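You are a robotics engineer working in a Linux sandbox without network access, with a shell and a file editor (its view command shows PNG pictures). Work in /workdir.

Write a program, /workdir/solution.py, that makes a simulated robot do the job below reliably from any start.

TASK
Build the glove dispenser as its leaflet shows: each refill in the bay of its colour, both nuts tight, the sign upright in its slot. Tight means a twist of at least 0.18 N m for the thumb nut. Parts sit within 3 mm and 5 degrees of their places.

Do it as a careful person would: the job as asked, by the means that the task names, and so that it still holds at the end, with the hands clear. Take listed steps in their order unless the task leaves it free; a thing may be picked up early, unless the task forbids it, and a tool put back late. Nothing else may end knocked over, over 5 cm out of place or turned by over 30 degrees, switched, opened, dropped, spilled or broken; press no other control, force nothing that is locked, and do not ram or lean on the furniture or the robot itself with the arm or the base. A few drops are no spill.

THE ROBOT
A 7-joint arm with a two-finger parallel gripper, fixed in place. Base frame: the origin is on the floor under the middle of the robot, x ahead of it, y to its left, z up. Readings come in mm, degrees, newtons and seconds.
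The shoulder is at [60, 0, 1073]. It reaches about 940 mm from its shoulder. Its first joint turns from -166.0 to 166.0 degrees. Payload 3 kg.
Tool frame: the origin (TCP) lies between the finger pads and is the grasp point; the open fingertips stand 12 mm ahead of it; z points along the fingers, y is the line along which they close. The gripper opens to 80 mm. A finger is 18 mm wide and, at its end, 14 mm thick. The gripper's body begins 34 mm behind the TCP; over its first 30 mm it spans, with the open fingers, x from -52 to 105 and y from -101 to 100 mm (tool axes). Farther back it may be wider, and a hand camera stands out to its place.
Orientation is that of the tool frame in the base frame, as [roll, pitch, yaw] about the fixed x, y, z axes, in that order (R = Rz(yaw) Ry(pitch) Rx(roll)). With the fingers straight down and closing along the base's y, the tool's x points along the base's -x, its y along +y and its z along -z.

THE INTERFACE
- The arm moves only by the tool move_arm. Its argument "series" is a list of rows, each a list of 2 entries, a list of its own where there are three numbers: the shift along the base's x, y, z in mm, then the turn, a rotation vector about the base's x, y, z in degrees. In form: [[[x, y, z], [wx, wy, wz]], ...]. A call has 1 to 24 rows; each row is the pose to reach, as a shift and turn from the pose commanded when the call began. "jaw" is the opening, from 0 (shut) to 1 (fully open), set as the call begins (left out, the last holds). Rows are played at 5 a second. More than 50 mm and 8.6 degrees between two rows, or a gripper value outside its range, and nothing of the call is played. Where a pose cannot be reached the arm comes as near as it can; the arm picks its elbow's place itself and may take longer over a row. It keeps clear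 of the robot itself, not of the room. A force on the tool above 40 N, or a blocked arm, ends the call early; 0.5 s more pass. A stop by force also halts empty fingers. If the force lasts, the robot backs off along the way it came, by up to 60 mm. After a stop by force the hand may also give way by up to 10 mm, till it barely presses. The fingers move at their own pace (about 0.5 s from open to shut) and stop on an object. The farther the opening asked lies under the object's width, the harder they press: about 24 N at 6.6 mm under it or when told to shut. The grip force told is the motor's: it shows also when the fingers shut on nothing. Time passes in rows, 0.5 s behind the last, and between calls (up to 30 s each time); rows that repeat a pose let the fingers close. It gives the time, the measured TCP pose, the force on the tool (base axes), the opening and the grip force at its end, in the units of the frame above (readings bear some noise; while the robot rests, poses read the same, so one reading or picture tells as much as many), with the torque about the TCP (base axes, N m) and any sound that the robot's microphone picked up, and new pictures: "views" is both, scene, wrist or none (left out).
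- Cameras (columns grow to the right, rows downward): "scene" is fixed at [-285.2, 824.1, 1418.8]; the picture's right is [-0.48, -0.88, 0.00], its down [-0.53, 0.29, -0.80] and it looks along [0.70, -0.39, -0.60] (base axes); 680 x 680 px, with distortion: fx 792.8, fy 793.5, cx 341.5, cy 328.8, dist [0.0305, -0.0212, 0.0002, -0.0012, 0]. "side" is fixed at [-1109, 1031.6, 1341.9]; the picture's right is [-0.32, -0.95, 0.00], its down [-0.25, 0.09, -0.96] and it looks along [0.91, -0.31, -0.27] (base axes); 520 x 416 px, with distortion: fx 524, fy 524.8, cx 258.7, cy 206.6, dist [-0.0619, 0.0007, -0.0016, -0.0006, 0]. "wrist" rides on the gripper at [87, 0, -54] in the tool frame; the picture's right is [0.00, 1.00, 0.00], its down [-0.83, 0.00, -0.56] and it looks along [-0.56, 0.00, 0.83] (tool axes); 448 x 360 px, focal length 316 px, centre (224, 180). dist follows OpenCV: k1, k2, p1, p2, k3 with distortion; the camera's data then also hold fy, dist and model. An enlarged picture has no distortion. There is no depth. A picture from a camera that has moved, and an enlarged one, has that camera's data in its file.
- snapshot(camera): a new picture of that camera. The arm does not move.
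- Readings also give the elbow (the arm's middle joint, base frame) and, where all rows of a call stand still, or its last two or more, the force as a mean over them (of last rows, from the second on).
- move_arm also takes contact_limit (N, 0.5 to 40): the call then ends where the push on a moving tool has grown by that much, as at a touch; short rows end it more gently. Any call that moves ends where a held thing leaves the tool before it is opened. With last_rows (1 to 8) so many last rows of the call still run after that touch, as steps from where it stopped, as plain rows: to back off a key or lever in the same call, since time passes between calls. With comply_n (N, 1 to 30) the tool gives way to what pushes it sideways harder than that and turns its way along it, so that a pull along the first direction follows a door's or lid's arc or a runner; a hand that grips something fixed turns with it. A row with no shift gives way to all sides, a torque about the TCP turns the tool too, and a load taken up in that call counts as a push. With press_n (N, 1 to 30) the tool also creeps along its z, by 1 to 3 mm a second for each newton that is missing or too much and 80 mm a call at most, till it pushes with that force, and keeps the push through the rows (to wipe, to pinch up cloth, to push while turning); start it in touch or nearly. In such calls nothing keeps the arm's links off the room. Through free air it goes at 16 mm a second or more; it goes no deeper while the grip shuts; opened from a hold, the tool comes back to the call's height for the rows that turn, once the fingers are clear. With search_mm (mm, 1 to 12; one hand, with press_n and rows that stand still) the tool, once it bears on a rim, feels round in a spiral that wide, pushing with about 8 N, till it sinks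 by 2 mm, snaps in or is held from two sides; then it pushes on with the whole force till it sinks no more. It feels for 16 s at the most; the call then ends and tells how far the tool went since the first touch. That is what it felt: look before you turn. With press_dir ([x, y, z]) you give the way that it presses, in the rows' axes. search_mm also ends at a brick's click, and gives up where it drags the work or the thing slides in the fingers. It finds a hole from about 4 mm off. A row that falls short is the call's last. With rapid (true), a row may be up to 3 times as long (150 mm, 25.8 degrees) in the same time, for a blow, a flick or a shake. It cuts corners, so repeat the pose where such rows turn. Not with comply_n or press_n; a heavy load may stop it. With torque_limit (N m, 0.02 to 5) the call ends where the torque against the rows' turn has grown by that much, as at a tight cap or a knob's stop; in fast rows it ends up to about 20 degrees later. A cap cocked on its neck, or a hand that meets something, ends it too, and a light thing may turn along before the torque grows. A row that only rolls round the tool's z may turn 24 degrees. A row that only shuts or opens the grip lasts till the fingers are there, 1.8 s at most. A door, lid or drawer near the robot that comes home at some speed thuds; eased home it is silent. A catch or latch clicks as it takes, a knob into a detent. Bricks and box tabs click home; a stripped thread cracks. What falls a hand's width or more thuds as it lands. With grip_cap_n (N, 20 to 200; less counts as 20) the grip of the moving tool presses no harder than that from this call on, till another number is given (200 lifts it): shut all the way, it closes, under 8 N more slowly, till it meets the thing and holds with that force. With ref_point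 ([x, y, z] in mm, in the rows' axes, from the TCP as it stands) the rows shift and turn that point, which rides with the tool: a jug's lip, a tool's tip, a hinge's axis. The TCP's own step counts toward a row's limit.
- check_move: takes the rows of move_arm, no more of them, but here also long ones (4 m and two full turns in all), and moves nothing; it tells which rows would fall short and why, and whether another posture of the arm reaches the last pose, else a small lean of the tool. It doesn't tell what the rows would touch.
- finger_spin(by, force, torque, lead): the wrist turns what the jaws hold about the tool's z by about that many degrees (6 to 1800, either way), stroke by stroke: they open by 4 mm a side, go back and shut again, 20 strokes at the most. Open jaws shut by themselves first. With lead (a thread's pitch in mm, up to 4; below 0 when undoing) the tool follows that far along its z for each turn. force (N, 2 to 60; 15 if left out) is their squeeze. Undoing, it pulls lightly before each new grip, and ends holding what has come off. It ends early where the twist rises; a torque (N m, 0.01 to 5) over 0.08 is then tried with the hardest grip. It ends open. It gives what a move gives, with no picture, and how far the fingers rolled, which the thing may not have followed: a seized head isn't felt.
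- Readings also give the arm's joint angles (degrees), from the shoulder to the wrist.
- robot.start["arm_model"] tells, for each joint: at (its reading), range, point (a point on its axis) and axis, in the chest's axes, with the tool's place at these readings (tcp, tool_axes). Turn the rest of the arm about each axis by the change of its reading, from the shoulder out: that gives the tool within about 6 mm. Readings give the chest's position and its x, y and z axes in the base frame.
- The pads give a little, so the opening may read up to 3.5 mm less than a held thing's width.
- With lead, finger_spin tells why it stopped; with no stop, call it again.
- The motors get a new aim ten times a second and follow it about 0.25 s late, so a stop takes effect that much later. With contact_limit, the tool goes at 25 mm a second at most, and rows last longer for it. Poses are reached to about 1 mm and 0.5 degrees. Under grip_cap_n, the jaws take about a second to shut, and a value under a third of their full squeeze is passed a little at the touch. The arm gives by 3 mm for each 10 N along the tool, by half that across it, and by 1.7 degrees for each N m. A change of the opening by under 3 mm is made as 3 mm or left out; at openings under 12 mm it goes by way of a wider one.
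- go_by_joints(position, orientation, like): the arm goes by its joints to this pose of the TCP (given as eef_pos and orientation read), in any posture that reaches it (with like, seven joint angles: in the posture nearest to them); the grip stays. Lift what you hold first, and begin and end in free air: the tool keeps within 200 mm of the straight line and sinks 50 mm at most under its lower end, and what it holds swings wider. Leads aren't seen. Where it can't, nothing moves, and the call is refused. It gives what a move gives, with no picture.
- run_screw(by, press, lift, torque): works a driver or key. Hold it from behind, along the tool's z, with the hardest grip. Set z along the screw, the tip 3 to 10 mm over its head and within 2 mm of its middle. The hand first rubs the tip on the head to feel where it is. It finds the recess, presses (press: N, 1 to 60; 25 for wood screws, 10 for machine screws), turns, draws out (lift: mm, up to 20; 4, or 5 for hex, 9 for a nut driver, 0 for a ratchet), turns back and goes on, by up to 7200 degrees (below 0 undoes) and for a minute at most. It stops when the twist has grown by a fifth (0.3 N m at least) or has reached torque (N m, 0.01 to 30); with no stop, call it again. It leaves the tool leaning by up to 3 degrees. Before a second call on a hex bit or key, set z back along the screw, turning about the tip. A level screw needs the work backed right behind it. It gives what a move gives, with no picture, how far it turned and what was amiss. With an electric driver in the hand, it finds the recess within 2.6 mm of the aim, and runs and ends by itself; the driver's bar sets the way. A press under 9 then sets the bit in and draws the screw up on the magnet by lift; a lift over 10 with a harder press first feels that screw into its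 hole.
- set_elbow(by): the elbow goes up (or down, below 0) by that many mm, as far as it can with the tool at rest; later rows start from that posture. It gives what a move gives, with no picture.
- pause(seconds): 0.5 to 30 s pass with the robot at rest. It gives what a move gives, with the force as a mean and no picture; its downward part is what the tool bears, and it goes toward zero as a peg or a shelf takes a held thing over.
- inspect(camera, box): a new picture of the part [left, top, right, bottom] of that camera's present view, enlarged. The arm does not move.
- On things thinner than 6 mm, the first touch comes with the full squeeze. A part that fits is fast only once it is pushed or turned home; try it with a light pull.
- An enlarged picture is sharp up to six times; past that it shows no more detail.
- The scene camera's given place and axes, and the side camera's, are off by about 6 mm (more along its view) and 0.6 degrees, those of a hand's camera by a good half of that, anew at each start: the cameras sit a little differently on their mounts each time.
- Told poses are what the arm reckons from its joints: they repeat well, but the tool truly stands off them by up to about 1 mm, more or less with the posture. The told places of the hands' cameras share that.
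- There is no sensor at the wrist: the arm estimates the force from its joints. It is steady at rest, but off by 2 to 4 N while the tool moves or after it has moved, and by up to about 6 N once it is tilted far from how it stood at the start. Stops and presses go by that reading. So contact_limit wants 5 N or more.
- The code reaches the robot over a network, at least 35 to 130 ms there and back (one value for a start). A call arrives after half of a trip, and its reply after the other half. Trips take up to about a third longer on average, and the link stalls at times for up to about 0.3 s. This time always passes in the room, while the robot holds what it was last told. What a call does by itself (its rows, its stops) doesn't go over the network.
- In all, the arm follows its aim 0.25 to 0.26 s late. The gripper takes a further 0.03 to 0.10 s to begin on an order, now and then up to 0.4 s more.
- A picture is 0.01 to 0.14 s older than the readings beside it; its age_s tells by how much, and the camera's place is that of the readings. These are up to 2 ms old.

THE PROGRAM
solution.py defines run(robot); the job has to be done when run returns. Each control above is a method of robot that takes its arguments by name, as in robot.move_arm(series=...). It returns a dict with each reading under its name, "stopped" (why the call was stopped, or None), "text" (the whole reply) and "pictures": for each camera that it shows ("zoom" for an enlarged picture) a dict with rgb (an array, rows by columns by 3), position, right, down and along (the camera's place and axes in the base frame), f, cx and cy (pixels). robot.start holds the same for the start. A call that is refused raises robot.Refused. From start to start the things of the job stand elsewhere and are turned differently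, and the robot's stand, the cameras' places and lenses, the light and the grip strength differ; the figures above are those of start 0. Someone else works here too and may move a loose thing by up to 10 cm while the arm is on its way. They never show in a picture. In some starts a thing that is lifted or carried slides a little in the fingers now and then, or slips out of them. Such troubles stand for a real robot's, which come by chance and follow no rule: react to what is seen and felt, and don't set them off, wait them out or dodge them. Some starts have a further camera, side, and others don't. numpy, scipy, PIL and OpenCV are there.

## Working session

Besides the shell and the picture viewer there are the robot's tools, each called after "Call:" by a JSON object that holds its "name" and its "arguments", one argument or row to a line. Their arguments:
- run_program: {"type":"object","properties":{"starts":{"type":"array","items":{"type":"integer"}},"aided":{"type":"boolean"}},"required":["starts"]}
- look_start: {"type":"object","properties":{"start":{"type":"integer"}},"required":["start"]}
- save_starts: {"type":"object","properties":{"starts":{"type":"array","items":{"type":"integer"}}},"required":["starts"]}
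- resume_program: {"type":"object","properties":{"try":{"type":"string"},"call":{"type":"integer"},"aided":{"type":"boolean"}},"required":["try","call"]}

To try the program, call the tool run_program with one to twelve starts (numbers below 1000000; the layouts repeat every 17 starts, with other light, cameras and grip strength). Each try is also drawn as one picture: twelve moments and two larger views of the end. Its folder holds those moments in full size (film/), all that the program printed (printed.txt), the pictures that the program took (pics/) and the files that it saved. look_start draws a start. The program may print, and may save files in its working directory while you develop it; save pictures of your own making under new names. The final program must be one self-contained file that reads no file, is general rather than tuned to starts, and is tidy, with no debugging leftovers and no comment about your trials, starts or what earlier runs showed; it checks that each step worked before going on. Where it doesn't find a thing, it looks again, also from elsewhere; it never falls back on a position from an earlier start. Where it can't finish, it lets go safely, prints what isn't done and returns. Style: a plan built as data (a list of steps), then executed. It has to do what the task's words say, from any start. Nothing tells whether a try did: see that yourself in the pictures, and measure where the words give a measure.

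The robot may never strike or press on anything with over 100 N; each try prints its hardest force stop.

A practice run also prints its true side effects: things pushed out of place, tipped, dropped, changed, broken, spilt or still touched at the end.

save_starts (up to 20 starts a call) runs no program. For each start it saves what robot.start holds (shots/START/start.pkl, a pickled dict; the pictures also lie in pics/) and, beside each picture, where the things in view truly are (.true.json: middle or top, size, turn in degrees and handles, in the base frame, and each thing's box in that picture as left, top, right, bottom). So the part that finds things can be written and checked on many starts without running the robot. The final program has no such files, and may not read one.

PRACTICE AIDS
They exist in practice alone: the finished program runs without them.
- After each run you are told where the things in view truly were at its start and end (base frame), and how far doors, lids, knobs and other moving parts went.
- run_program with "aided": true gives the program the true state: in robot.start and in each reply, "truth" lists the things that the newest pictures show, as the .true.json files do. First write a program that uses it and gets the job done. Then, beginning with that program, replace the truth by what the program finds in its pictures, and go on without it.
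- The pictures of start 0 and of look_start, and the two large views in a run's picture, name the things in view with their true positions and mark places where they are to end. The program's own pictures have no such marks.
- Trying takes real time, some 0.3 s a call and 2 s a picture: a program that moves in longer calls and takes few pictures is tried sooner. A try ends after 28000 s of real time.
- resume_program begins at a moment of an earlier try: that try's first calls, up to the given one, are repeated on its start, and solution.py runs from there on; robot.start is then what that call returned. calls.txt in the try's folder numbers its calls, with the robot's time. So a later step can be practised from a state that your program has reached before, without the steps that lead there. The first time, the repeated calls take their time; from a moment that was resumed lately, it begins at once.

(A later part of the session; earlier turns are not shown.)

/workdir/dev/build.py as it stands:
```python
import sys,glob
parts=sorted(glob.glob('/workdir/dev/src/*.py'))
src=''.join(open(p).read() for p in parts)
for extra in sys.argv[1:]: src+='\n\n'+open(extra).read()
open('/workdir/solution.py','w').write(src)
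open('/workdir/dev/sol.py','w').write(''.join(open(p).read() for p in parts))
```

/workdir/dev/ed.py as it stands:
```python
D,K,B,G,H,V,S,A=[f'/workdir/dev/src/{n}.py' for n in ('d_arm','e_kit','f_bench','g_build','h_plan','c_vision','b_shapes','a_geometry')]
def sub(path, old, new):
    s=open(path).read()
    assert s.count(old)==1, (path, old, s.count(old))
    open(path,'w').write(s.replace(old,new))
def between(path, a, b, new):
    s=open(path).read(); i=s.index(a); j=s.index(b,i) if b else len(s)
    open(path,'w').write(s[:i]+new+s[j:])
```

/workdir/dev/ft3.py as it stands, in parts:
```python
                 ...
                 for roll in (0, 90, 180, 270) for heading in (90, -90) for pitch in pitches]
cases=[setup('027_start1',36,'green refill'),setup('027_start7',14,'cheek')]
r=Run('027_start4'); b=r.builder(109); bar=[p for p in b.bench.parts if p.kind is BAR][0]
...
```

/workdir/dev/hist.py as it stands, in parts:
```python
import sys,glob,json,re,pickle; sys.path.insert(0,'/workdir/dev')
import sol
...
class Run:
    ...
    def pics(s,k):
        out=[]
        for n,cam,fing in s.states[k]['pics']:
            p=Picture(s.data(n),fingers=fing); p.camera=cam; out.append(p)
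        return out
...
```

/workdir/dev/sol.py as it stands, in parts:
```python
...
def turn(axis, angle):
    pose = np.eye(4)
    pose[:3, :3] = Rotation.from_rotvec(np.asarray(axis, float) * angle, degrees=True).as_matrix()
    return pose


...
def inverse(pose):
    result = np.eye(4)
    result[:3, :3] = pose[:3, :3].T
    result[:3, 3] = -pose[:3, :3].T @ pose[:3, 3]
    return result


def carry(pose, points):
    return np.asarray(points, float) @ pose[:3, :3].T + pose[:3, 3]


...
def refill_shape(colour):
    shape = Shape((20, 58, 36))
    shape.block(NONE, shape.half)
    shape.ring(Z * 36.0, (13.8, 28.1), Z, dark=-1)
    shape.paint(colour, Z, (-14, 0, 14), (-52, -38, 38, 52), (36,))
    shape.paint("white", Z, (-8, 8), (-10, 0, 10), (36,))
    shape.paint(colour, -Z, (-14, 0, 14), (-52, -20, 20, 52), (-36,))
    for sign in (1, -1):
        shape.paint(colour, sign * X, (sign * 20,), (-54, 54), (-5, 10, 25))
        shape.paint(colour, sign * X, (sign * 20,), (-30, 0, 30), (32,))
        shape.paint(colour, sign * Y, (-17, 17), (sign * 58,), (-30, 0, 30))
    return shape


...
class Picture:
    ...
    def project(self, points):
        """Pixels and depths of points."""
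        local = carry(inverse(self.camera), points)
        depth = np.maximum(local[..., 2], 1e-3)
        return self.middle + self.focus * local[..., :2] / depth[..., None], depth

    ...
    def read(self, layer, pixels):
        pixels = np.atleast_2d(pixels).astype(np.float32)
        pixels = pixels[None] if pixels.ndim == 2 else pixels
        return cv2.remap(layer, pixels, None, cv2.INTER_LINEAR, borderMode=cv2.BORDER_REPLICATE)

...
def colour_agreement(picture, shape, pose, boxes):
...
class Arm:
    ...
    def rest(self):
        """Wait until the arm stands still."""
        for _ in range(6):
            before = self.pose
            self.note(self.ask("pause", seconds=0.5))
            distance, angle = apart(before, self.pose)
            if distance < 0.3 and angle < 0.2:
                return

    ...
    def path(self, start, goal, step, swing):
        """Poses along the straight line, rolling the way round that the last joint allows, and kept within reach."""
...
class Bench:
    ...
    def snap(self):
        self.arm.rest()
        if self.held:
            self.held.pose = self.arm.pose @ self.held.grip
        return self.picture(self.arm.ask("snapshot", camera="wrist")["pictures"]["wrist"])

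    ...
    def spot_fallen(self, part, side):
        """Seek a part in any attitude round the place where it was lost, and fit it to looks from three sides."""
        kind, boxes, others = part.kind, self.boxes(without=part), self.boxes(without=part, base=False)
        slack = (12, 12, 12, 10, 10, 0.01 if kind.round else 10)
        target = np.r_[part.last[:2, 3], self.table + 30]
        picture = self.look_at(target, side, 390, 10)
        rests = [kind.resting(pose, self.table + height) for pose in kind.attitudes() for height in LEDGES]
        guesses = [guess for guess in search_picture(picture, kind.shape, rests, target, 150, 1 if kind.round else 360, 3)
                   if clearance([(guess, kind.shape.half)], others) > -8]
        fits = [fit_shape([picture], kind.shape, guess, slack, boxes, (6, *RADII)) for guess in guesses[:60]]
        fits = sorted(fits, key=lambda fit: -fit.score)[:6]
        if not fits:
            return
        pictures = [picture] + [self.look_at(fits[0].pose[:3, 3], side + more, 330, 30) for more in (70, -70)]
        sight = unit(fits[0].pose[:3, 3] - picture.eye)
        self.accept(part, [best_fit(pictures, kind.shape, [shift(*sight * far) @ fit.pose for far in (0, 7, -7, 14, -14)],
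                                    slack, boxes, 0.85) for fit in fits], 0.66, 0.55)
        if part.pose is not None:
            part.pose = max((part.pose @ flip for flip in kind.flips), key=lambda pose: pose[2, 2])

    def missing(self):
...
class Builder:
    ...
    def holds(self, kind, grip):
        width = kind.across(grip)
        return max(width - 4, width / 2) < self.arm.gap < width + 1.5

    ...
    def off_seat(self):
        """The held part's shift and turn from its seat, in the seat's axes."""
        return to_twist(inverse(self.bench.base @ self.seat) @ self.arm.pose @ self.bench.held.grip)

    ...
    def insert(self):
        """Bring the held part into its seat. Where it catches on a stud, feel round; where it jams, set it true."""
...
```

View /workdir/v/a1.png

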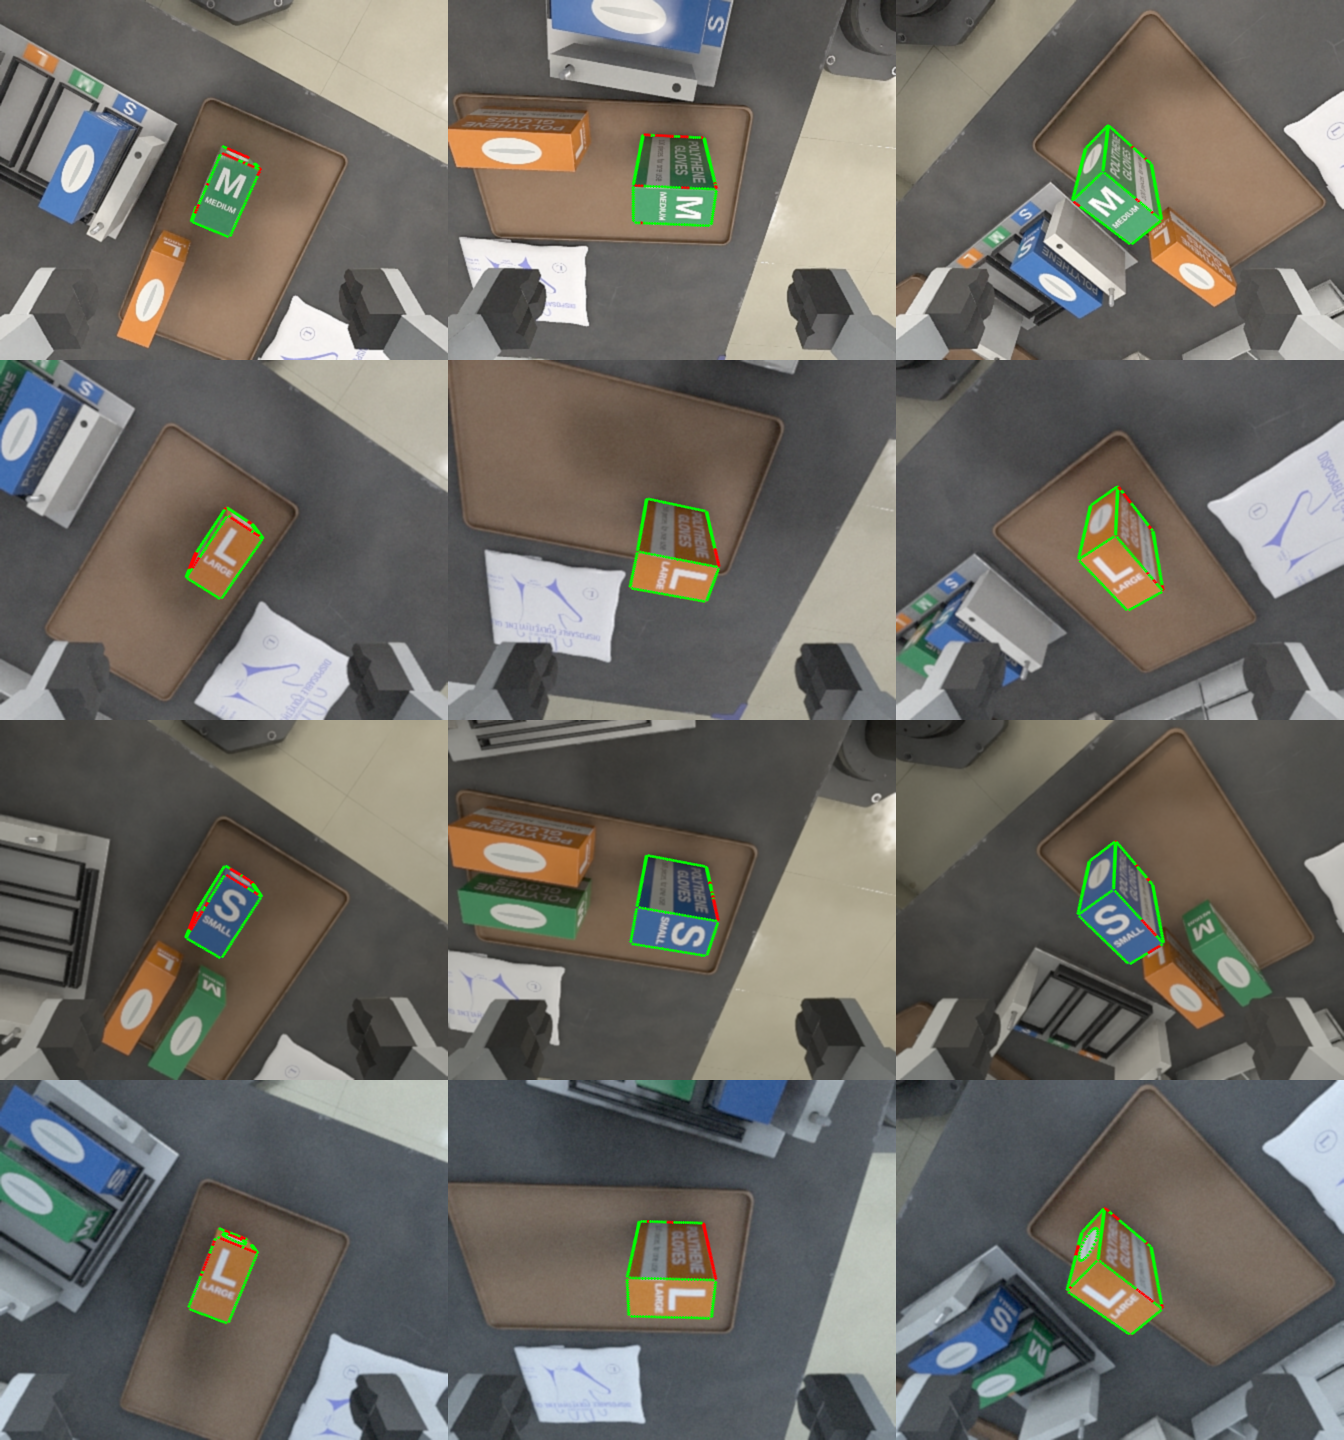

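```bash
cd /workdir; cat > /tmp/a2.py <<'EOF'
import sys,os; sys.path.insert(0,'/workdir/dev')
from hist import *
ims=[]
for name,k in (('035_start2',83),('035_start3',76),('027_start1',36)):
    r=Run(name); st=r.states[k]; pics=r.pics(k); pose=st['result']
    ys,zs=np.meshgrid(np.arange(-60,60,.25),np.arange(38,-38,-.25))
    for pic in pics[:1]:
        sx=np.sign(carry(inverse(pose),pic.eye)[0])
        px=pic.project(carry(pose,np.dstack([np.full_like(ys,20*sx),ys*sx,zs])))[0]
        im=pic.read(pic.image,px)[...,::-1].astype(np.uint8).copy()
        for z in range(-30,31,10): cv2.putText(im,str(z),(0,int((38-z)*4)+4),0,.4,(0,0,255))
        for y in (-54,54): 
            for z in (-5,10,25): cv2.circle(im,(int((y+60)*4),int((38-z)*4)),3,(0,255,255),-1)
        ims.append(im)
cv2.imwrite('/workdir/v/a2.png',np.hstack(ims))
EOF
python /tmp/a2.py
```

```text
(no output)
```

View /workdir/v/a2.png

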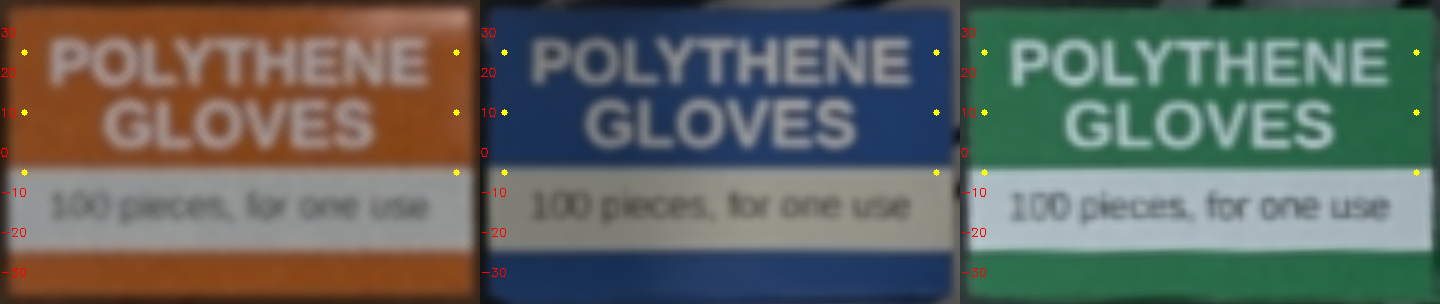

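```bash
cd /workdir; cat > /tmp/e1.py <<'EOF'
import sys; sys.path.insert(0,'/workdir/dev')
from ed import *
sub(S,"(-54, 54), (-5, 10, 25))","(-54, 54), (8, 14, 20))")
sub(B,"""        if part.pose is not None:
            part.pose = max((part.pose @ flip for flip in kind.flips), key=lambda pose: pose[2, 2])
""","""        if part.pose is not None and not kind.round:
            part.pose = max(part.pose, part.pose @ turn(Y, 180), key=lambda pose: pose[2, 2] if kind.drilled else sum(
                colour_agreement(picture, kind.shape, pose, boxes) for picture in pictures))
""")
sub(G,"""        for _ in range(6):
            whole = bench.snap()
""","""        for _ in range(6):
            arm.rest()
            if kind.drilled and abs(self.off_seat()[2]) < 1.6 and self.holds(kind, part.grip):
                return
            whole = bench.snap()
""")
EOF
python /tmp/e1.py; python dev/build.py; timeout 550 python /tmp/a1.py | awk '{print}' | cut -c1-150 | awk '!seen[$1 $6 $7]++' | head -50
```

```text
027_start0 32 blue refill up [ 0.    1.   -0.01] sup 0.93 col [1.0, 0.8, 1.0] | sup 0.94 col [1.0, 0.6, 0.67]
027_start1 36 green refill up [-1. -0.  0.] sup 0.90 col [1.0, 0.92, 1.0] | sup 0.80 col [0.33, 0.4, 0.36]
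027_start2 42 blue refill up [-1.    0.01  0.01] sup 0.92 col [1.0, 0.87, 1.0] | sup 0.78 col [0.33, 0.61, 0.3]
027_start2 47 blue refill up [0. 1. 0.] sup 0.87 col [1.0, 0.6, 1.0] | sup 0.88 col [1.0, 0.8, 1.0]
027_start2 54 blue refill up [-0.  1. -0.] sup 0.89 col [1.0, 0.83, 1.0] | sup 0.88 col [1.0, 0.6, 1.0]
027_start3 52 green refill up [-0.36  0.08  0.93] sup 0.85 col [1.0, 1.0, 1.0] | sup 0.82 col [0.48, 0.54, 0.89]
027_start4 51 orange refill up [-0.24 -0.11  0.96] sup 0.94 col [1.0, 1.0, 1.0] | sup 0.92 col [0.83, 0.83, 0.83]
032_start63 52 orange refill up [-1.   -0.01  0.01] sup 0.93 col [0.92, 0.97, 0.99] | sup 0.80 col [0.33, 0.34, 0.33]
032_start63 56 orange refill up [0.   1.   0.01] sup 0.87 col [1.0, 0.97, 1.0] | sup 0.78 col [1.0, 0.72, 0.5]
035_start0 74 green refill up [ 0.01  0.06 -1.  ] sup 0.88 col [0.88, 0.54, 0.74] | sup 0.73 col [0.93, 0.88, 0.72]
035_start0 79 green refill up [-0.    1.    0.01] sup 0.83 col [1.0, 0.5, 0.67] | sup 0.80 col [1.0, 0.71, 1.0]
035_start0 93 green refill up [0.   1.   0.02] sup 0.87 col [0.98, 0.51, 0.67] | sup 0.89 col [0.99, 0.73, 1.0]
035_start1 40 green refill up [-0.74  0.    0.68] sup 0.86 col [1.0, 1.0, 1.0] | sup 0.84 col [0.62, 0.79, 0.33]
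035_start1 58 green refill up [-0.74 -0.    0.68] sup 0.84 col [0.98, 1.0, 1.0] | sup 0.79 col [0.57, 0.8, 0.33]
035_start10 31 blue refill up [-0.36  0.11  0.93] sup 0.90 col [1.0, 1.0, 1.0] | sup 0.89 col [0.62, 0.83, 0.62]
035_start11 68 green refill up [-0.97 -0.    0.26] sup 0.91 col [1.0, 1.0, 0.97] | sup 0.89 col [0.33, 0.4, 0.37]
035_start11 79 green refill up [-0.97  0.01  0.26] sup 0.92 col [1.0, 1.0, 1.0] | sup 0.88 col [0.33, 0.62, 0.33]
035_start11 117 green refill up [-0.97  0.    0.26] sup 0.91 col [1.0, 1.0, 1.0] | sup 0.88 col [0.33, 0.62, 0.33]
035_start11 140 green refill up [-0.96  0.01  0.26] sup 0.92 col [1.0, 1.0, 1.0] | sup 0.89 col [0.33, 0.62, 0.33]
035_start2 76 orange refill up [-0.97 -0.03 -0.24] sup 0.91 col [0.85, 0.33, 0.92] | sup 0.82 col [0.31, 0.03, 0.35]
035_start2 83 orange refill up [-1.    0.01 -0.  ] sup 0.96 col [0.8, 0.97, 0.99] | sup 0.89 col [0.33, 0.53, 0.33]
035_start2 90 orange refill up [0.   1.   0.01] sup 0.89 col [0.94, 0.6, 1.0] | sup 0.88 col [0.94, 0.88, 1.0]
035_start3 76 blue refill up [-1.    0.06 -0.01] sup 0.93 col [1.0, 0.64, 1.0] | sup 0.80 col [0.33, 0.36, 0.36]
035_start3 78 blue refill up [-1.    0.05 -0.  ] sup 0.93 col [1.0, 1.0, 1.0] | sup 0.83 col [0.33, 0.33, 0.33]
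035_start3 86 blue refill up [-0.  1.  0.] sup 0.85 col [1.0, 0.6, 1.0] | sup 0.85 col [1.0, 0.81, 1.0]
035_start4 58 orange refill up [-0. -0.  1.] sup 0.94 col [1.0, 0.92, 1.0] | sup 0.92 col [0.83, 0.72, 0.83]
035_start5 55 green refill up [-0.67 -0.01  0.74] sup 0.84 col [1.0, 1.0, 1.0] | sup 0.81 col [0.58, 0.33, 0.78]
035_start5 59 green refill up [-0.67 -0.    0.74] sup 0.83 col [1.0, 1.0, 1.0] | sup 0.80 col [0.58, 0.33, 0.78]
035_start6 41 blue refill up [-0.   -0.01  1.  ] sup 0.94 col [1.0, 0.91, 1.0] | sup 0.93 col [0.88, 0.48, 0.49]
035_start8 61 orange refill up [-1. -0.  0.] sup 0.88 col [0.78, 0.94, 0.97] | sup 0.76 col [0.31, 0.35, 0.33]
035_start8 68 orange refill up [-0.  1. -0.] sup 0.82 col [1.0, 0.89, 0.99] | sup 0.82 col [1.0, 0.6, 0.69]
035_start9 52 green refill up [-0.38  0.16  0.91] sup 0.84 col [1.0, 1.0, 1.0] | sup 0.80 col [0.62, 0.62, 0.89]
035_start9 69 green refill up [-0.38  0.15  0.91] sup 0.86 col [1.0, 1.0, 1.0] | sup 0.82 col [0.62, 0.62, 0.89]
```

```bash
cd /workdir; cp -r dev/src dev/src_036; python dev/build.py dev/dbg.py; python -c "import ast;ast.parse(open('solution.py').read())"
```

```text
(no output)
```

Call:
{"name": "run_program", "arguments": {
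  "starts": [66,67,68,69,71,72,73,74,75,76,77,78]
}}

```text
start 66: the program ran to its end; ended at 1134 s after 712 calls; force stops 0; side effects: none; picture: runs/036_start66/film.png
truly, at the start (base frame, mm): dispenser base middle [498.0, 463.0, 774.0], turned 24.0 degrees; side cheek middle [198.0, 562.0, 760.0], turned -44.0 degrees; side cheek middle [255.0, 507.0, 760.0], turned -44.0 degrees; blue glove refill middle [288.0, 693.0, 760.0], turned -44.0 degrees; green glove refill middle [335.0, 647.0, 760.0], turned -44.0 degrees; orange glove refill middle [383.0, 601.0, 760.0], turned -44.0 degrees; keeper bar middle [604.0, 257.0, 729.0], turned 55.0 degrees; gloves sign middle [718.0, 258.0, 791.0], turned 55.0 degrees; thumb nut middle [642.0, 158.0, 731.0], turned -35.0 degrees; thumb nut middle [608.0, 109.0, 731.0], turned -35.0 degrees; refill tray middle [281.0, 591.0, 725.0], turned -44.0 degrees
truly, at the end (base frame, mm): dispenser base middle [498.0, 462.0, 774.0], turned 25.0 degrees; side cheek middle [399.0, 417.0, 768.0], turned 24.0 degrees; side cheek middle [597.0, 507.0, 768.0], turned 25.0 degrees; blue glove refill middle [444.0, 436.0, 768.0], turned 25.0 degrees; green glove refill middle [499.0, 462.0, 768.0], turned 25.0 degrees; orange glove refill middle [553.0, 487.0, 768.0], turned 25.0 degrees; keeper bar middle [480.0, 502.0, 810.0], turned -156.0 degrees; gloves sign middle [467.0, 530.0, 799.0], turned 25.0 degrees; thumb nut middle [579.0, 547.0, 822.0], turned 57.0 degrees; thumb nut middle [380.0, 456.0, 822.0], turned 164.0 degrees; refill tray middle [281.0, 591.0, 725.0], turned -44.0 degrees
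truly, parts that move: upper organiser drawer slides from 0 (shut) to 145 (open) mm: 0 at the start, 0 to 0 on the way, 0 at the end; lower organiser drawer slides from 0 (shut) to 145 (open) mm: 0 at the start, 0 to 0 on the way, 0 at the end

start 67: the program ran to its end; ended at 1024 s after 641 calls; force stops 0; side effects: none; picture: runs/036_start67/film.png
truly, at the start (base frame, mm): dispenser base middle [553.0, 375.0, 774.0], turned -48.0 degrees; side cheek middle [329.0, 586.0, 760.0], turned -47.0 degrees; side cheek middle [384.0, 527.0, 760.0], turned -47.0 degrees; blue glove refill middle [426.0, 711.0, 760.0], turned -47.0 degrees; green glove refill middle [471.0, 663.0, 760.0], turned -47.0 degrees; orange glove refill middle [516.0, 614.0, 760.0], turned -47.0 degrees; keeper bar middle [775.0, 248.0, 729.0], turned 27.0 degrees; gloves sign middle [875.0, 195.0, 791.0], turned 27.0 degrees; thumb nut middle [762.0, 143.0, 731.0], turned -63.0 degrees; thumb nut middle [708.0, 116.0, 731.0], turned -63.0 degrees
truly, at the end (base frame, mm): dispenser base middle [553.0, 374.0, 774.0], turned -48.0 degrees; side cheek middle [480.0, 455.0, 768.0], turned 132.0 degrees; side cheek middle [626.0, 293.0, 768.0], turned 132.0 degrees; blue glove refill middle [513.0, 418.0, 768.0], turned -48.0 degrees; green glove refill middle [553.0, 374.0, 768.0], turned -48.0 degrees; orange glove refill middle [594.0, 330.0, 768.0], turned -48.0 degrees; keeper bar middle [586.0, 403.0, 810.0], turned 132.0 degrees; gloves sign middle [608.0, 425.0, 799.0], turned 132.0 degrees; thumb nut middle [659.0, 323.0, 822.0], turned -100.0 degrees; thumb nut middle [512.0, 484.0, 822.0], turned -161.0 degrees
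truly, parts that move: upper organiser drawer slides from 0 (shut) to 145 (open) mm: 0 at the start, 0 to 0 on the way, 0 at the end; lower organiser drawer slides from 0 (shut) to 145 (open) mm: 0 at the start, 0 to 0 on the way, 0 at the end

start 68: the program ran to its end; ended at 997 s after 641 calls; force stops 0; side effects: none; picture: runs/036_start68/film.png
truly, at the start (base frame, mm): dispenser base middle [435.0, 480.0, 774.0], turned -47.0 degrees; side cheek middle [195.0, 643.0, 760.0], turned -41.0 degrees; side cheek middle [255.0, 591.0, 760.0], turned -41.0 degrees; blue glove refill middle [277.0, 778.0, 760.0], turned -41.0 degrees; green glove refill middle [327.0, 735.0, 760.0], turned -41.0 degrees; orange glove refill middle [377.0, 692.0, 760.0], turned -41.0 degrees; keeper bar middle [622.0, 351.0, 729.0], turned 37.0 degrees; gloves sign middle [730.0, 315.0, 791.0], turned 37.0 degrees; thumb nut middle [626.0, 245.0, 731.0], turned -53.0 degrees; thumb nut middle [578.0, 209.0, 731.0], turned -53.0 degrees
truly, at the end (base frame, mm): dispenser base middle [434.0, 475.0, 774.0], turned -48.0 degrees; side cheek middle [362.0, 557.0, 768.0], turned 132.0 degrees; side cheek middle [506.0, 393.0, 768.0], turned 132.0 degrees; blue glove refill middle [395.0, 520.0, 768.0], turned -49.0 degrees; green glove refill middle [433.0, 475.0, 768.0], turned -48.0 degrees; orange glove refill middle [474.0, 430.0, 768.0], turned -49.0 degrees; keeper bar middle [468.0, 505.0, 810.0], turned 132.0 degrees; gloves sign middle [489.0, 525.0, 799.0], turned 132.0 degrees; thumb nut middle [539.0, 423.0, 822.0], turned -105.0 degrees; thumb nut middle [395.0, 586.0, 822.0], turned 76.0 degrees
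truly, parts that move: upper organiser drawer slides from 0 (shut) to 145 (open) mm: 0 at the start, 0 to 0 on the way, 0 at the end; lower organiser drawer slides from 0 (shut) to 145 (open) mm: 0 at the start, 0 to 0 on the way, 0 at the end

start 69: the program ran to its end; ended at 1118 s after 725 calls; force stops 0; side effects: none; picture: runs/036_start69/film.png
truly, at the start (base frame, mm): dispenser base middle [266.0, 627.0, 774.0], turned 45.0 degrees; side cheek middle [-45.0, 710.0, 760.0], turned -47.0 degrees; side cheek middle [9.0, 651.0, 760.0], turned -47.0 degrees; blue glove refill middle [52.0, 834.0, 760.0], turned -47.0 degrees; green glove refill middle [97.0, 786.0, 760.0], turned -47.0 degrees; orange glove refill middle [141.0, 737.0, 760.0], turned -47.0 degrees; keeper bar middle [423.0, 500.0, 729.0], turned 39.0 degrees; gloves sign middle [532.0, 469.0, 791.0], turned 39.0 degrees; thumb nut middle [432.0, 394.0, 731.0], turned -51.0 degrees; thumb nut middle [386.0, 356.0, 731.0], turned -51.0 degrees; dispenser fittings tray middle [453.0, 463.0, 729.0], turned -51.0 degrees
truly, at the end (base frame, mm): dispenser base middle [265.0, 626.0, 774.0], turned 46.0 degrees; side cheek middle [189.0, 549.0, 768.0], turned 45.0 degrees; side cheek middle [342.0, 704.0, 768.0], turned 45.0 degrees; blue glove refill middle [224.0, 583.0, 768.0], turned 46.0 degrees; green glove refill middle [266.0, 626.0, 768.0], turned 46.0 degrees; orange glove refill middle [308.0, 669.0, 768.0], turned 46.0 degrees; keeper bar middle [234.0, 657.0, 810.0], turned 46.0 degrees; gloves sign middle [212.0, 679.0, 800.0], turned 46.0 degrees; thumb nut middle [310.0, 735.0, 822.0], turned 121.0 degrees; thumb nut middle [158.0, 579.0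, 822.0], turned -157.0 degrees; dispenser fittings tray middle [454.0, 462.0, 729.0], turned -51.0 degrees
truly, parts that move: upper organiser drawer slides from 0 (shut) to 145 (open) mm: 0 at the start, 0 to 0 on the way, 0 at the end; lower organiser drawer slides from 0 (shut) to 145 (open) mm: 0 at the start, 0 to 0 on the way, 0 at the end

start 71: the program ran to its end; ended at 1357 s after 747 calls; force stops 0; side effects: none; picture: runs/036_start71/film.png
truly, at the start (base frame, mm): dispenser base middle [435.0, 538.0, 774.0], turned 65.0 degrees; side cheek middle [122.0, 624.0, 760.0], turned -43.0 degrees; side cheek middle [181.0, 569.0, 760.0], turned -43.0 degrees; blue glove refill middle [211.0, 755.0, 760.0], turned -43.0 degrees; green glove refill middle [259.0, 709.0, 760.0], turned -43.0 degrees; orange glove refill middle [307.0, 664.0, 760.0], turned -43.0 degrees; keeper bar middle [599.0, 355.0, 729.0], turned 39.0 degrees; gloves sign middle [708.0, 324.0, 791.0], turned 39.0 degrees; thumb nut middle [609.0, 249.0, 731.0], turned -51.0 degrees; thumb nut middle [562.0, 211.0, 731.0], turned -51.0 degrees; dispenser fittings tray middle [630.0, 318.0, 729.0], turned -51.0 degrees
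truly, at the end (base frame, mm): dispenser base middle [434.0, 537.0, 774.0], turned 65.0 degrees; side cheek middle [389.0, 438.0, 768.0], turned -115.0 degrees; side cheek middle [480.0, 636.0, 768.0], turned -115.0 degrees; blue glove refill middle [409.0, 483.0, 768.0], turned 65.0 degrees; green glove refill middle [435.0, 537.0, 768.0], turned 65.0 degrees; orange glove refill middle [460.0, 591.0, 768.0], turned 65.0 degrees; keeper bar middle [394.0, 556.0, 810.0], turned 65.0 degrees; gloves sign middle [367.0, 568.0, 799.0], turned 65.0 degrees; thumb nut middle [440.0, 654.0, 822.0], turned 76.0 degrees; thumb nut middle [349.0, 456.0, 822.0], turned -82.0 degrees; dispenser fittings tray middle [630.0, 318.0, 729.0], turned -51.0 degrees
truly, parts that move: upper organiser drawer slides from 0 (shut) to 145 (open) mm: 0 at the start, 0 to 0 on the way, 0 at the end; lower organiser drawer slides from 0 (shut) to 145 (open) mm: 0 at the start, 0 to 0 on the way, 0 at the end

start 72: the program ran to its end; ended at 987 s after 625 calls; force stops 0; side effects: none; picture: runs/036_start72/film.png
truly, at the start (base frame, mm): dispenser base middle [468.0, 520.0, 774.0], turned -138.0 degrees; side cheek middle [150.0, 600.0, 760.0], turned -51.0 degrees; side cheek middle [200.0, 538.0, 760.0], turned -51.0 degrees; blue glove refill middle [256.0, 718.0, 760.0], turned -51.0 degrees; green glove refill middle [297.0, 666.0, 760.0], turned -51.0 degrees; orange glove refill middle [339.0, 614.0, 760.0], turned -51.0 degrees; keeper bar middle [611.0, 338.0, 729.0], turned 35.0 degrees; gloves sign middle [718.0, 300.0, 791.0], turned 35.0 degrees; thumb nut middle [613.0, 232.0, 731.0], turned -55.0 degrees; thumb nut middle [564.0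, 197.0, 731.0], turned -55.0 degrees; dispenser fittings tray middle [639.0, 299.0, 729.0], turned -55.0 degrees
truly, at the end (base frame, mm): dispenser base middle [469.0, 518.0, 774.0], turned -137.0 degrees; side cheek middle [549.0, 592.0, 768.0], turned 43.0 degrees; side cheek middle [388.0, 444.0, 768.0], turned 43.0 degrees; blue glove refill middle [514.0, 559.0, 768.0], turned 43.0 degrees; green glove refill middle [470.0, 518.0, 768.0], turned 43.0 degrees; orange glove refill middle [425.0, 477.0, 768.0], turned 43.0 degrees; keeper bar middle [499.0, 486.0, 810.0], turned 43.0 degrees; gloves sign middle [520.0, 464.0, 800.0], turned 43.0 degrees; thumb nut middle [419.0, 412.0, 822.0], turned 61.0 degrees; thumb nut middle [579.0, 560.0, 822.0], turned -50.0 degrees; dispenser fittings tray middle [639.0, 299.0, 729.0], turned -55.0 degrees
truly, parts that move: upper organiser drawer slides from 0 (shut) to 145 (open) mm: 0 at the start, 0 to 0 on the way, 0 at the end; lower organiser drawer slides from 0 (shut) to 145 (open) mm: 0 at the start, 0 to 0 on the way, 0 at the end

start 73: the program ran to its end; ended at 1062 s after 678 calls; force stops 0; side effects: none; picture: runs/036_start73/film.png
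truly, at the start (base frame, mm): dispenser base middle [494.0, 514.0, 774.0], turned -124.0 degrees; side cheek middle [167.0, 625.0, 760.0], turned -46.0 degrees; side cheek middle [223.0, 567.0, 760.0], turned -46.0 degrees; blue glove refill middle [261.0, 752.0, 760.0], turned -46.0 degrees; green glove refill middle [307.0, 704.0, 760.0], turned -46.0 degrees; orange glove refill middle [353.0, 657.0, 760.0], turned -46.0 degrees; keeper bar middle [658.0, 348.0, 729.0], turned 39.0 degrees; gloves sign middle [767.0, 317.0, 791.0], turned 39.0 degrees; thumb nut middle [667.0, 242.0, 731.0], turned -51.0 degrees; thumb nut middle [620.0, 204.0, 731.0], turned -51.0 degrees
truly, at the end (base frame, mm): dispenser base middle [495.0, 513.0, 774.0], turned -124.0 degrees; side cheek middle [557.0, 603.0, 768.0], turned 55.0 degrees; side cheek middle [434.0, 423.0, 768.0], turned 56.0 degrees; blue glove refill middle [529.0, 564.0, 768.0], turned 56.0 degrees; green glove refill middle [495.0, 514.0, 768.0], turned 56.0 degrees; orange glove refill middle [462.0, 464.0, 768.0], turned 56.0 degrees; keeper bar middle [532.0, 488.0, 810.0], turned 56.0 degrees; gloves sign middle [557.0, 471.0, 799.0], turned 56.0 degrees; thumb nut middle [470.0, 398.0, 822.0], turned 76.0 degrees; thumb nut middle [593.0, 578.0, 822.0], turned 86.0 degrees
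truly, parts that move: upper organiser drawer slides from 0 (shut) to 145 (open) mm: 0 at the start, 0 to 0 on the way, 0 at the end; lower organiser drawer slides from 0 (shut) to 145 (open) mm: 0 at the start, 0 to 0 on the way, 0 at the end

start 74: the program ran to its end; ended at 1062 s after 701 calls; force stops 0; side effects: none; picture: runs/036_start74/film.png
truly, at the start (base frame, mm): dispenser base middle [469.0, 513.0, 774.0], turned -49.0 degrees; side cheek middle [178.0, 633.0, 760.0], turned -43.0 degrees; side cheek middle [236.0, 579.0, 760.0], turned -43.0 degrees; blue glove refill middle [265.0, 765.0, 760.0], turned -43.0 degrees; green glove refill middle [313.0, 720.0, 760.0], turned -43.0 degrees; orange glove refill middle [362.0, 675.0, 760.0], turned -43.0 degrees; keeper bar middle [635.0, 339.0, 729.0], turned 42.0 degrees; gloves sign middle [746.0, 313.0, 791.0], turned 42.0 degrees; thumb nut middle [649.0, 234.0, 731.0], turned -48.0 degrees; thumb nut middle [604.0, 194.0, 731.0], turned -48.0 degrees
truly, at the end (base frame, mm): dispenser base middle [468.0, 511.0, 774.0], turned -48.0 degrees; side cheek middle [540.0, 430.0, 768.0], turned -49.0 degrees; side cheek middle [396.0, 594.0, 768.0], turned 131.0 degrees; blue glove refill middle [429.0, 557.0, 768.0], turned -48.0 degrees; green glove refill middle [469.0, 512.0, 768.0], turned 132.0 degrees; orange glove refill middle [509.0, 467.0, 768.0], turned -49.0 degrees; keeper bar middle [502.0, 541.0, 810.0], turned 132.0 degrees; gloves sign middle [524.0, 561.0, 800.0], turned 132.0 degrees; thumb nut middle [574.0, 459.0, 822.0], turned -87.0 degrees; thumb nut middle [429.0, 622.0, 822.0], turned 114.0 degrees
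truly, parts that move: upper organiser drawer slides from 0 (shut) to 145 (open) mm: 0 at the start, 0 to 0 on the way, 0 at the end; lower organiser drawer slides from 0 (shut) to 145 (open) mm: 0 at the start, 0 to 0 on the way, 0 at the end

start 75: the program ran to its end; ended at 1113 s after 698 calls; force stops 0; side effects: none; picture: runs/036_start75/film.png
truly, at the start (base frame, mm): dispenser base middle [522.0, 491.0, 774.0], turned 40.0 degrees; side cheek middle [239.0, 629.0, 760.0], turned -44.0 degrees; side cheek middle [297.0, 573.0, 760.0], turned -44.0 degrees; blue glove refill middle [329.0, 759.0, 760.0], turned -44.0 degrees; green glove refill middle [376.0, 713.0, 760.0], turned -44.0 degrees; orange glove refill middle [424.0, 667.0, 760.0], turned -44.0 degrees; keeper bar middle [658.0, 315.0, 729.0], turned 59.0 degrees; gloves sign middle [771.0, 322.0, 791.0], turned 59.0 degrees; thumb nut middle [701.0, 218.0, 731.0], turned -31.0 degrees; thumb nut middle [670.0, 166.0, 731.0], turned -31.0 degrees
truly, at the end (base frame, mm): dispenser base middle [520.0, 491.0, 774.0], turned 41.0 degrees; side cheek middle [439.0, 420.0, 768.0], turned 41.0 degrees; side cheek middle [604.0, 562.0, 768.0], turned 41.0 degrees; blue glove refill middle [476.0, 452.0, 768.0], turned -139.0 degrees; green glove refill middle [522.0, 491.0, 768.0], turned 41.0 degrees; orange glove refill middle [567.0, 530.0, 768.0], turned 41.0 degrees; keeper bar middle [492.0, 525.0, 810.0], turned 41.0 degrees; gloves sign middle [472.0, 547.0, 799.0], turned 40.0 degrees; thumb nut middle [575.0, 595.0, 822.0], turned 88.0 degrees; thumb nut middle [409.0, 453.0, 822.0], turned 172.0 degrees
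truly, parts that move: upper organiser drawer slides from 0 (shut) to 145 (open) mm: 0 at the start, 0 to 0 on the way, 0 at the end; lower organiser drawer slides from 0 (shut) to 145 (open) mm: 0 at the start, 0 to 0 on the way, 0 at the end

start 76: the program ran to its end; ended at 1119 s after 724 calls; force stops 0; side effects: none; picture: runs/036_start76/film.png
truly, at the start (base frame, mm): dispenser base middle [476.0, 438.0, 774.0], turned 29.0 degrees; side cheek middle [282.0, 650.0, 760.0], turned -47.0 degrees; side cheek middle [337.0, 591.0, 760.0], turned -47.0 degrees; blue glove refill middle [378.0, 776.0, 760.0], turned -47.0 degrees; green glove refill middle [423.0, 728.0, 760.0], turned -47.0 degrees; orange glove refill middle [468.0, 680.0, 760.0], turned -47.0 degrees; keeper bar middle [652.0, 264.0, 729.0], turned 41.0 degrees; gloves sign middle [762.0, 237.0, 791.0], turned 41.0 degrees; thumb nut middle [665.0, 158.0, 731.0], turned -49.0 degrees; thumb nut middle [620.0, 119.0, 731.0], turned -49.0 degrees; dispenser fittings tray middle [684.0, 228.0, 729.0], turned -49.0 degrees
truly, at the end (base frame, mm): dispenser base middle [477.0, 437.0, 774.0], turned 29.0 degrees; side cheek middle [382.0, 383.0, 768.0], turned 29.0 degrees; side cheek middle [572.0, 490.0, 768.0], turned 30.0 degrees; blue glove refill middle [425.0, 408.0, 768.0], turned 29.0 degrees; green glove refill middle [477.0, 438.0, 768.0], turned 29.0 degrees; orange glove refill middle [529.0, 466.0, 768.0], turned 29.0 degrees; keeper bar middle [456.0, 476.0, 810.0], turned -151.0 degrees; gloves sign middle [441.0, 502.0, 799.0], turned 29.0 degrees; thumb nut middle [550.0, 529.0, 822.0], turned -79.0 degrees; thumb nut middle [360.0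, 422.0, 822.0], turned 133.0 degrees; dispenser fittings tray middle [684.0, 228.0, 729.0], turned -49.0 degrees
truly, parts that move: upper organiser drawer slides from 0 (shut) to 145 (open) mm: 0 at the start, 0 to 0 on the way, 0 at the end; lower organiser drawer slides from 0 (shut) to 145 (open) mm: 0 at the start, 0 to 0 on the way, 0 at the end

start 77: the program ran to its end; ended at 1103 s after 687 calls; force stops 0; side effects: none; picture: runs/036_start77/film.png
truly, at the start (base frame, mm): dispenser base middle [338.0, 371.0, 774.0], turned 73.0 degrees; side cheek middle [91.0, 542.0, 760.0], turned -46.0 degrees; side cheek middle [147.0, 484.0, 760.0], turned -46.0 degrees; blue glove refill middle [185.0, 669.0, 760.0], turned -46.0 degrees; green glove refill middle [231.0, 622.0, 760.0], turned -46.0 degrees; orange glove refill middle [277.0, 575.0, 760.0], turned -46.0 degrees; keeper bar middle [515.0, 208.0, 729.0], turned 40.0 degrees; gloves sign middle [625.0, 178.0, 791.0], turned 40.0 degrees; thumb nut middle [526.0, 102.0, 731.0], turned -50.0 degrees; thumb nut middle [480.0, 63.0, 731.0], turned -50.0 degrees; dispenser fittings tray middle [546.0, 171.0, 729.0], turned -50.0 degrees; loose stack of plastic gloves middle [800.0, 97.0, 723.0], its own corners [[713.0, 104.0, 722.0], [805.0, 8.0, 723.0], [896.0, 114.0, 723.0], [790.0, 192.0, 722.0]], 100% lying open
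truly, at the end (base frame, mm): dispenser base middle [338.0, 371.0, 774.0], turned 73.0 degrees; side cheek middle [370.0, 475.0, 768.0], turned -107.0 degrees; side cheek middle [306.0, 266.0, 768.0], turned -107.0 degrees; blue glove refill middle [320.0, 314.0, 768.0], turned -107.0 degrees; green glove refill middle [337.0, 371.0, 768.0], turned -107.0 degrees; orange glove refill middle [356.0, 428.0, 768.0], turned -107.0 degrees; keeper bar middle [296.0, 383.0, 810.0], turned 73.0 degrees; gloves sign middle [267.0, 392.0, 799.0], turned 73.0 degrees; thumb nut middle [328.0, 488.0, 822.0], turned -74.0 degrees; thumb nut middle [264.0, 279.0, 822.0], turned -92.0 degrees; dispenser fittings tray middle [546.0, 171.0, 729.0], turned -50.0 degrees; loose stack of plastic gloves middle [800.0, 97.0, 723.0], its own corners [[713.0, 104.0, 722.0], [805.0, 8.0, 723.0], [896.0, 114.0, 723.0], [790.0, 192.0, 722.0]], 100% lying open
truly, parts that move: upper organiser drawer slides from 0 (shut) to 145 (open) mm: 0 at the start, 0 to 0 on the way, 0 at the end; lower organiser drawer slides from 0 (shut) to 145 (open) mm: 0 at the start, 0 to 0 on the way, 0 at the end

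start 78: the program ran to its end; ended at 1021 s after 631 calls; force stops 1, the hardest at 40 N; side effects: none; picture: runs/036_start78/film.png
truly, at the start (base frame, mm): dispenser base middle [382.0, 492.0, 774.0], turned -157.0 degrees; side cheek middle [96.0, 637.0, 760.0], turned -47.0 degrees; side cheek middle [150.0, 578.0, 760.0], turned -47.0 degrees; blue glove refill middle [192.0, 762.0, 760.0], turned -47.0 degrees; green glove refill middle [237.0, 714.0, 760.0], turned -47.0 degrees; orange glove refill middle [282.0, 665.0, 760.0], turned -47.0 degrees; keeper bar middle [528.0, 294.0, 729.0], turned 28.0 degrees; gloves sign middle [628.0, 242.0, 791.0], turned 28.0 degrees; thumb nut middle [515.0, 189.0, 731.0], turned -62.0 degrees; thumb nut middle [462.0, 161.0, 731.0], turned -62.0 degrees; refill tray middle [180.0, 660.0, 725.0], turned -47.0 degrees
truly, at the end (base frame, mm): dispenser base middle [383.0, 490.0, 774.0], turned -157.0 degrees; side cheek middle [483.0, 533.0, 768.0], turned 23.0 degrees; side cheek middle [283.0, 448.0, 768.0], turned 23.0 degrees; blue glove refill middle [439.0, 514.0, 768.0], turned 23.0 degrees; green glove refill middle [384.0, 490.0, 768.0], turned 23.0 degrees; orange glove refill middle [329.0, 467.0, 768.0], turned 23.0 degrees; keeper bar middle [401.0, 450.0, 810.0], turned 23.0 degrees; gloves sign middle [413.0, 422.0, 799.0], turned -157.0 degrees; thumb nut middle [301.0, 407.0, 822.0], turned 40.0 degrees; thumb nut middle [501.0, 492.0, 822.0], turned -69.0 degrees; refill tray middle [180.0, 660.0, 725.0], turned -47.0 degrees
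truly, parts that move: upper organiser drawer slides from 0 (shut) to 145 (open) mm: 0 at the start, 0 to 0 on the way, 0 at the end; lower organiser drawer slides from 0 (shut) to 145 (open) mm: 0 at the start, 0 to 0 on the way, 0 at the end
```

```bash
cd /workdir; cat dev/ov.sh; dev/ov.sh 036 2>&1 | cut -c1-220 | head -90; ls runs/036_start78 | grep -v "^fit"
```

```text
#!/bin/bash
for d in /workdir/runs/$1_start*; do echo "== $(basename $d): $(grep -v '^\s*$' $d/printed.txt | sed 's/  */ /g' | grep -E '^!|^> (feel|straighten|put_back|give|follow_base|INJECT|stand_up)|Could|built|Error|CONFIRM None|FALLEN None|passed its limit.*$' | grep -v TEXT | sed 's/^ #\([0-9]*\) .*passed its limit.*/STOP#\1/; s/Trouble //; s/; the commanded.*//' | cut -c1-90 | uniq -c | sed 's/^ *1 //; s/^ *//' | head -${2:-14} | tr '\n' '|')"; done
== 036_start66: The dispenser is built.|
== 036_start67: The dispenser is built.|
== 036_start68: 2 > straighten|The dispenser is built.|
== 036_start69: ! surround: the blue refill is not where it was|! surround: the fingers met something on their way round the orange refill|The dispenser is built.|
== 036_start71: ! line_up: stopped in row 6: the held thing left the tool|2 > stand_up green refill|The dispenser is built.|
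== 036_start72: The dispenser is built.|
== 036_start73: The dispenser is built.|
== 036_start74: ! surround: the thumb nut is not where it was|The dispenser is built.|
== 036_start75: ! line_up: stopped in row 5: the held thing left the tool|The dispenser is built.|
== 036_start76: > straighten|The dispenser is built.|
== 036_start77: The dispenser is built.|
== 036_start78: > straighten|STOP#176|The dispenser is built.|
calls.txt
film
film.png
pics
printed.txt
solution.py
states.pkl
```

```bash
cd /workdir; grep -n -i "force" runs/036_start78/printed.txt | grep -v "contact_limit\|touch" | cut -c1-300 | head; grep -n "40 N\|above" runs/036_start78/printed.txt | cut -c1-300 | head
```

```text
94:     TEXT wrist_torque: [0.04, -0.04, 0.09] | stopped in row 5: the force on the tool changed by as much as was asked; the commanded pose now lies on the row's line, as far along as the tool got
238:  #176 t237 move_a 2 [[0.0, 0.0, 0.0], [0.0, 0.0, 0.0]] {'jaw': 0.55} -> [439.0, 515.2, 797.8] F[0.2, -1.1, 1.3] g48.0/0.1 q[38, 40, 16, 106, -18, 37, -48] stopped in row 2: the force on the tool passed its limit at 40 N (the readings are from after the stop); the commanded pose is now the measu
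239:     TEXT mean force: [-0.89, -0.9, 4.11] | wrist_torque: [0.17, 0.0, 0.11] | stops so far: 1, the hardest at 40 N | stopped in row 2: the force on the tool passed its limit at 40 N (the readings are from after the stop); the commanded pose is now the measured one
768:     TEXT wrist_torque: [0.09, -0.01, -0.06] | stops so far: 1, the hardest at 40 N | stopped in row 13: the force on the tool changed by as much as was asked; the commanded pose now lies on the row's line, as far along as the tool got
238:  #176 t237 move_a 2 [[0.0, 0.0, 0.0], [0.0, 0.0, 0.0]] {'jaw': 0.55} -> [439.0, 515.2, 797.8] F[0.2, -1.1, 1.3] g48.0/0.1 q[38, 40, 16, 106, -18, 37, -48] stopped in row 2: the force on the tool passed its limit at 40 N (the readings are from after the stop); the commanded pose is now the measu
239:     TEXT mean force: [-0.89, -0.9, 4.11] | wrist_torque: [0.17, 0.0, 0.11] | stops so far: 1, the hardest at 40 N | stopped in row 2: the force on the tool passed its limit at 40 N (the readings are from after the stop); the commanded pose is now the measured one
557:     TEXT wrist_torque: [-0.05, -0.28, -0.06] | stops so far: 1, the hardest at 40 N | stopped in row 3: the torque grew by the amount asked; the commanded pose is now the measured one
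700:     TEXT wrist_torque: [0.35, 0.02, -0.11] | stops so far: 1, the hardest at 40 N | stopped in row 3: the torque grew by the amount asked; the commanded pose is now the measured one
768:     TEXT wrist_torque: [0.09, -0.01, -0.06] | stops so far: 1, the hardest at 40 N | stopped in row 13: the force on the tool changed by as much as was asked; the commanded pose now lies on the row's line, as far along as the tool got
```

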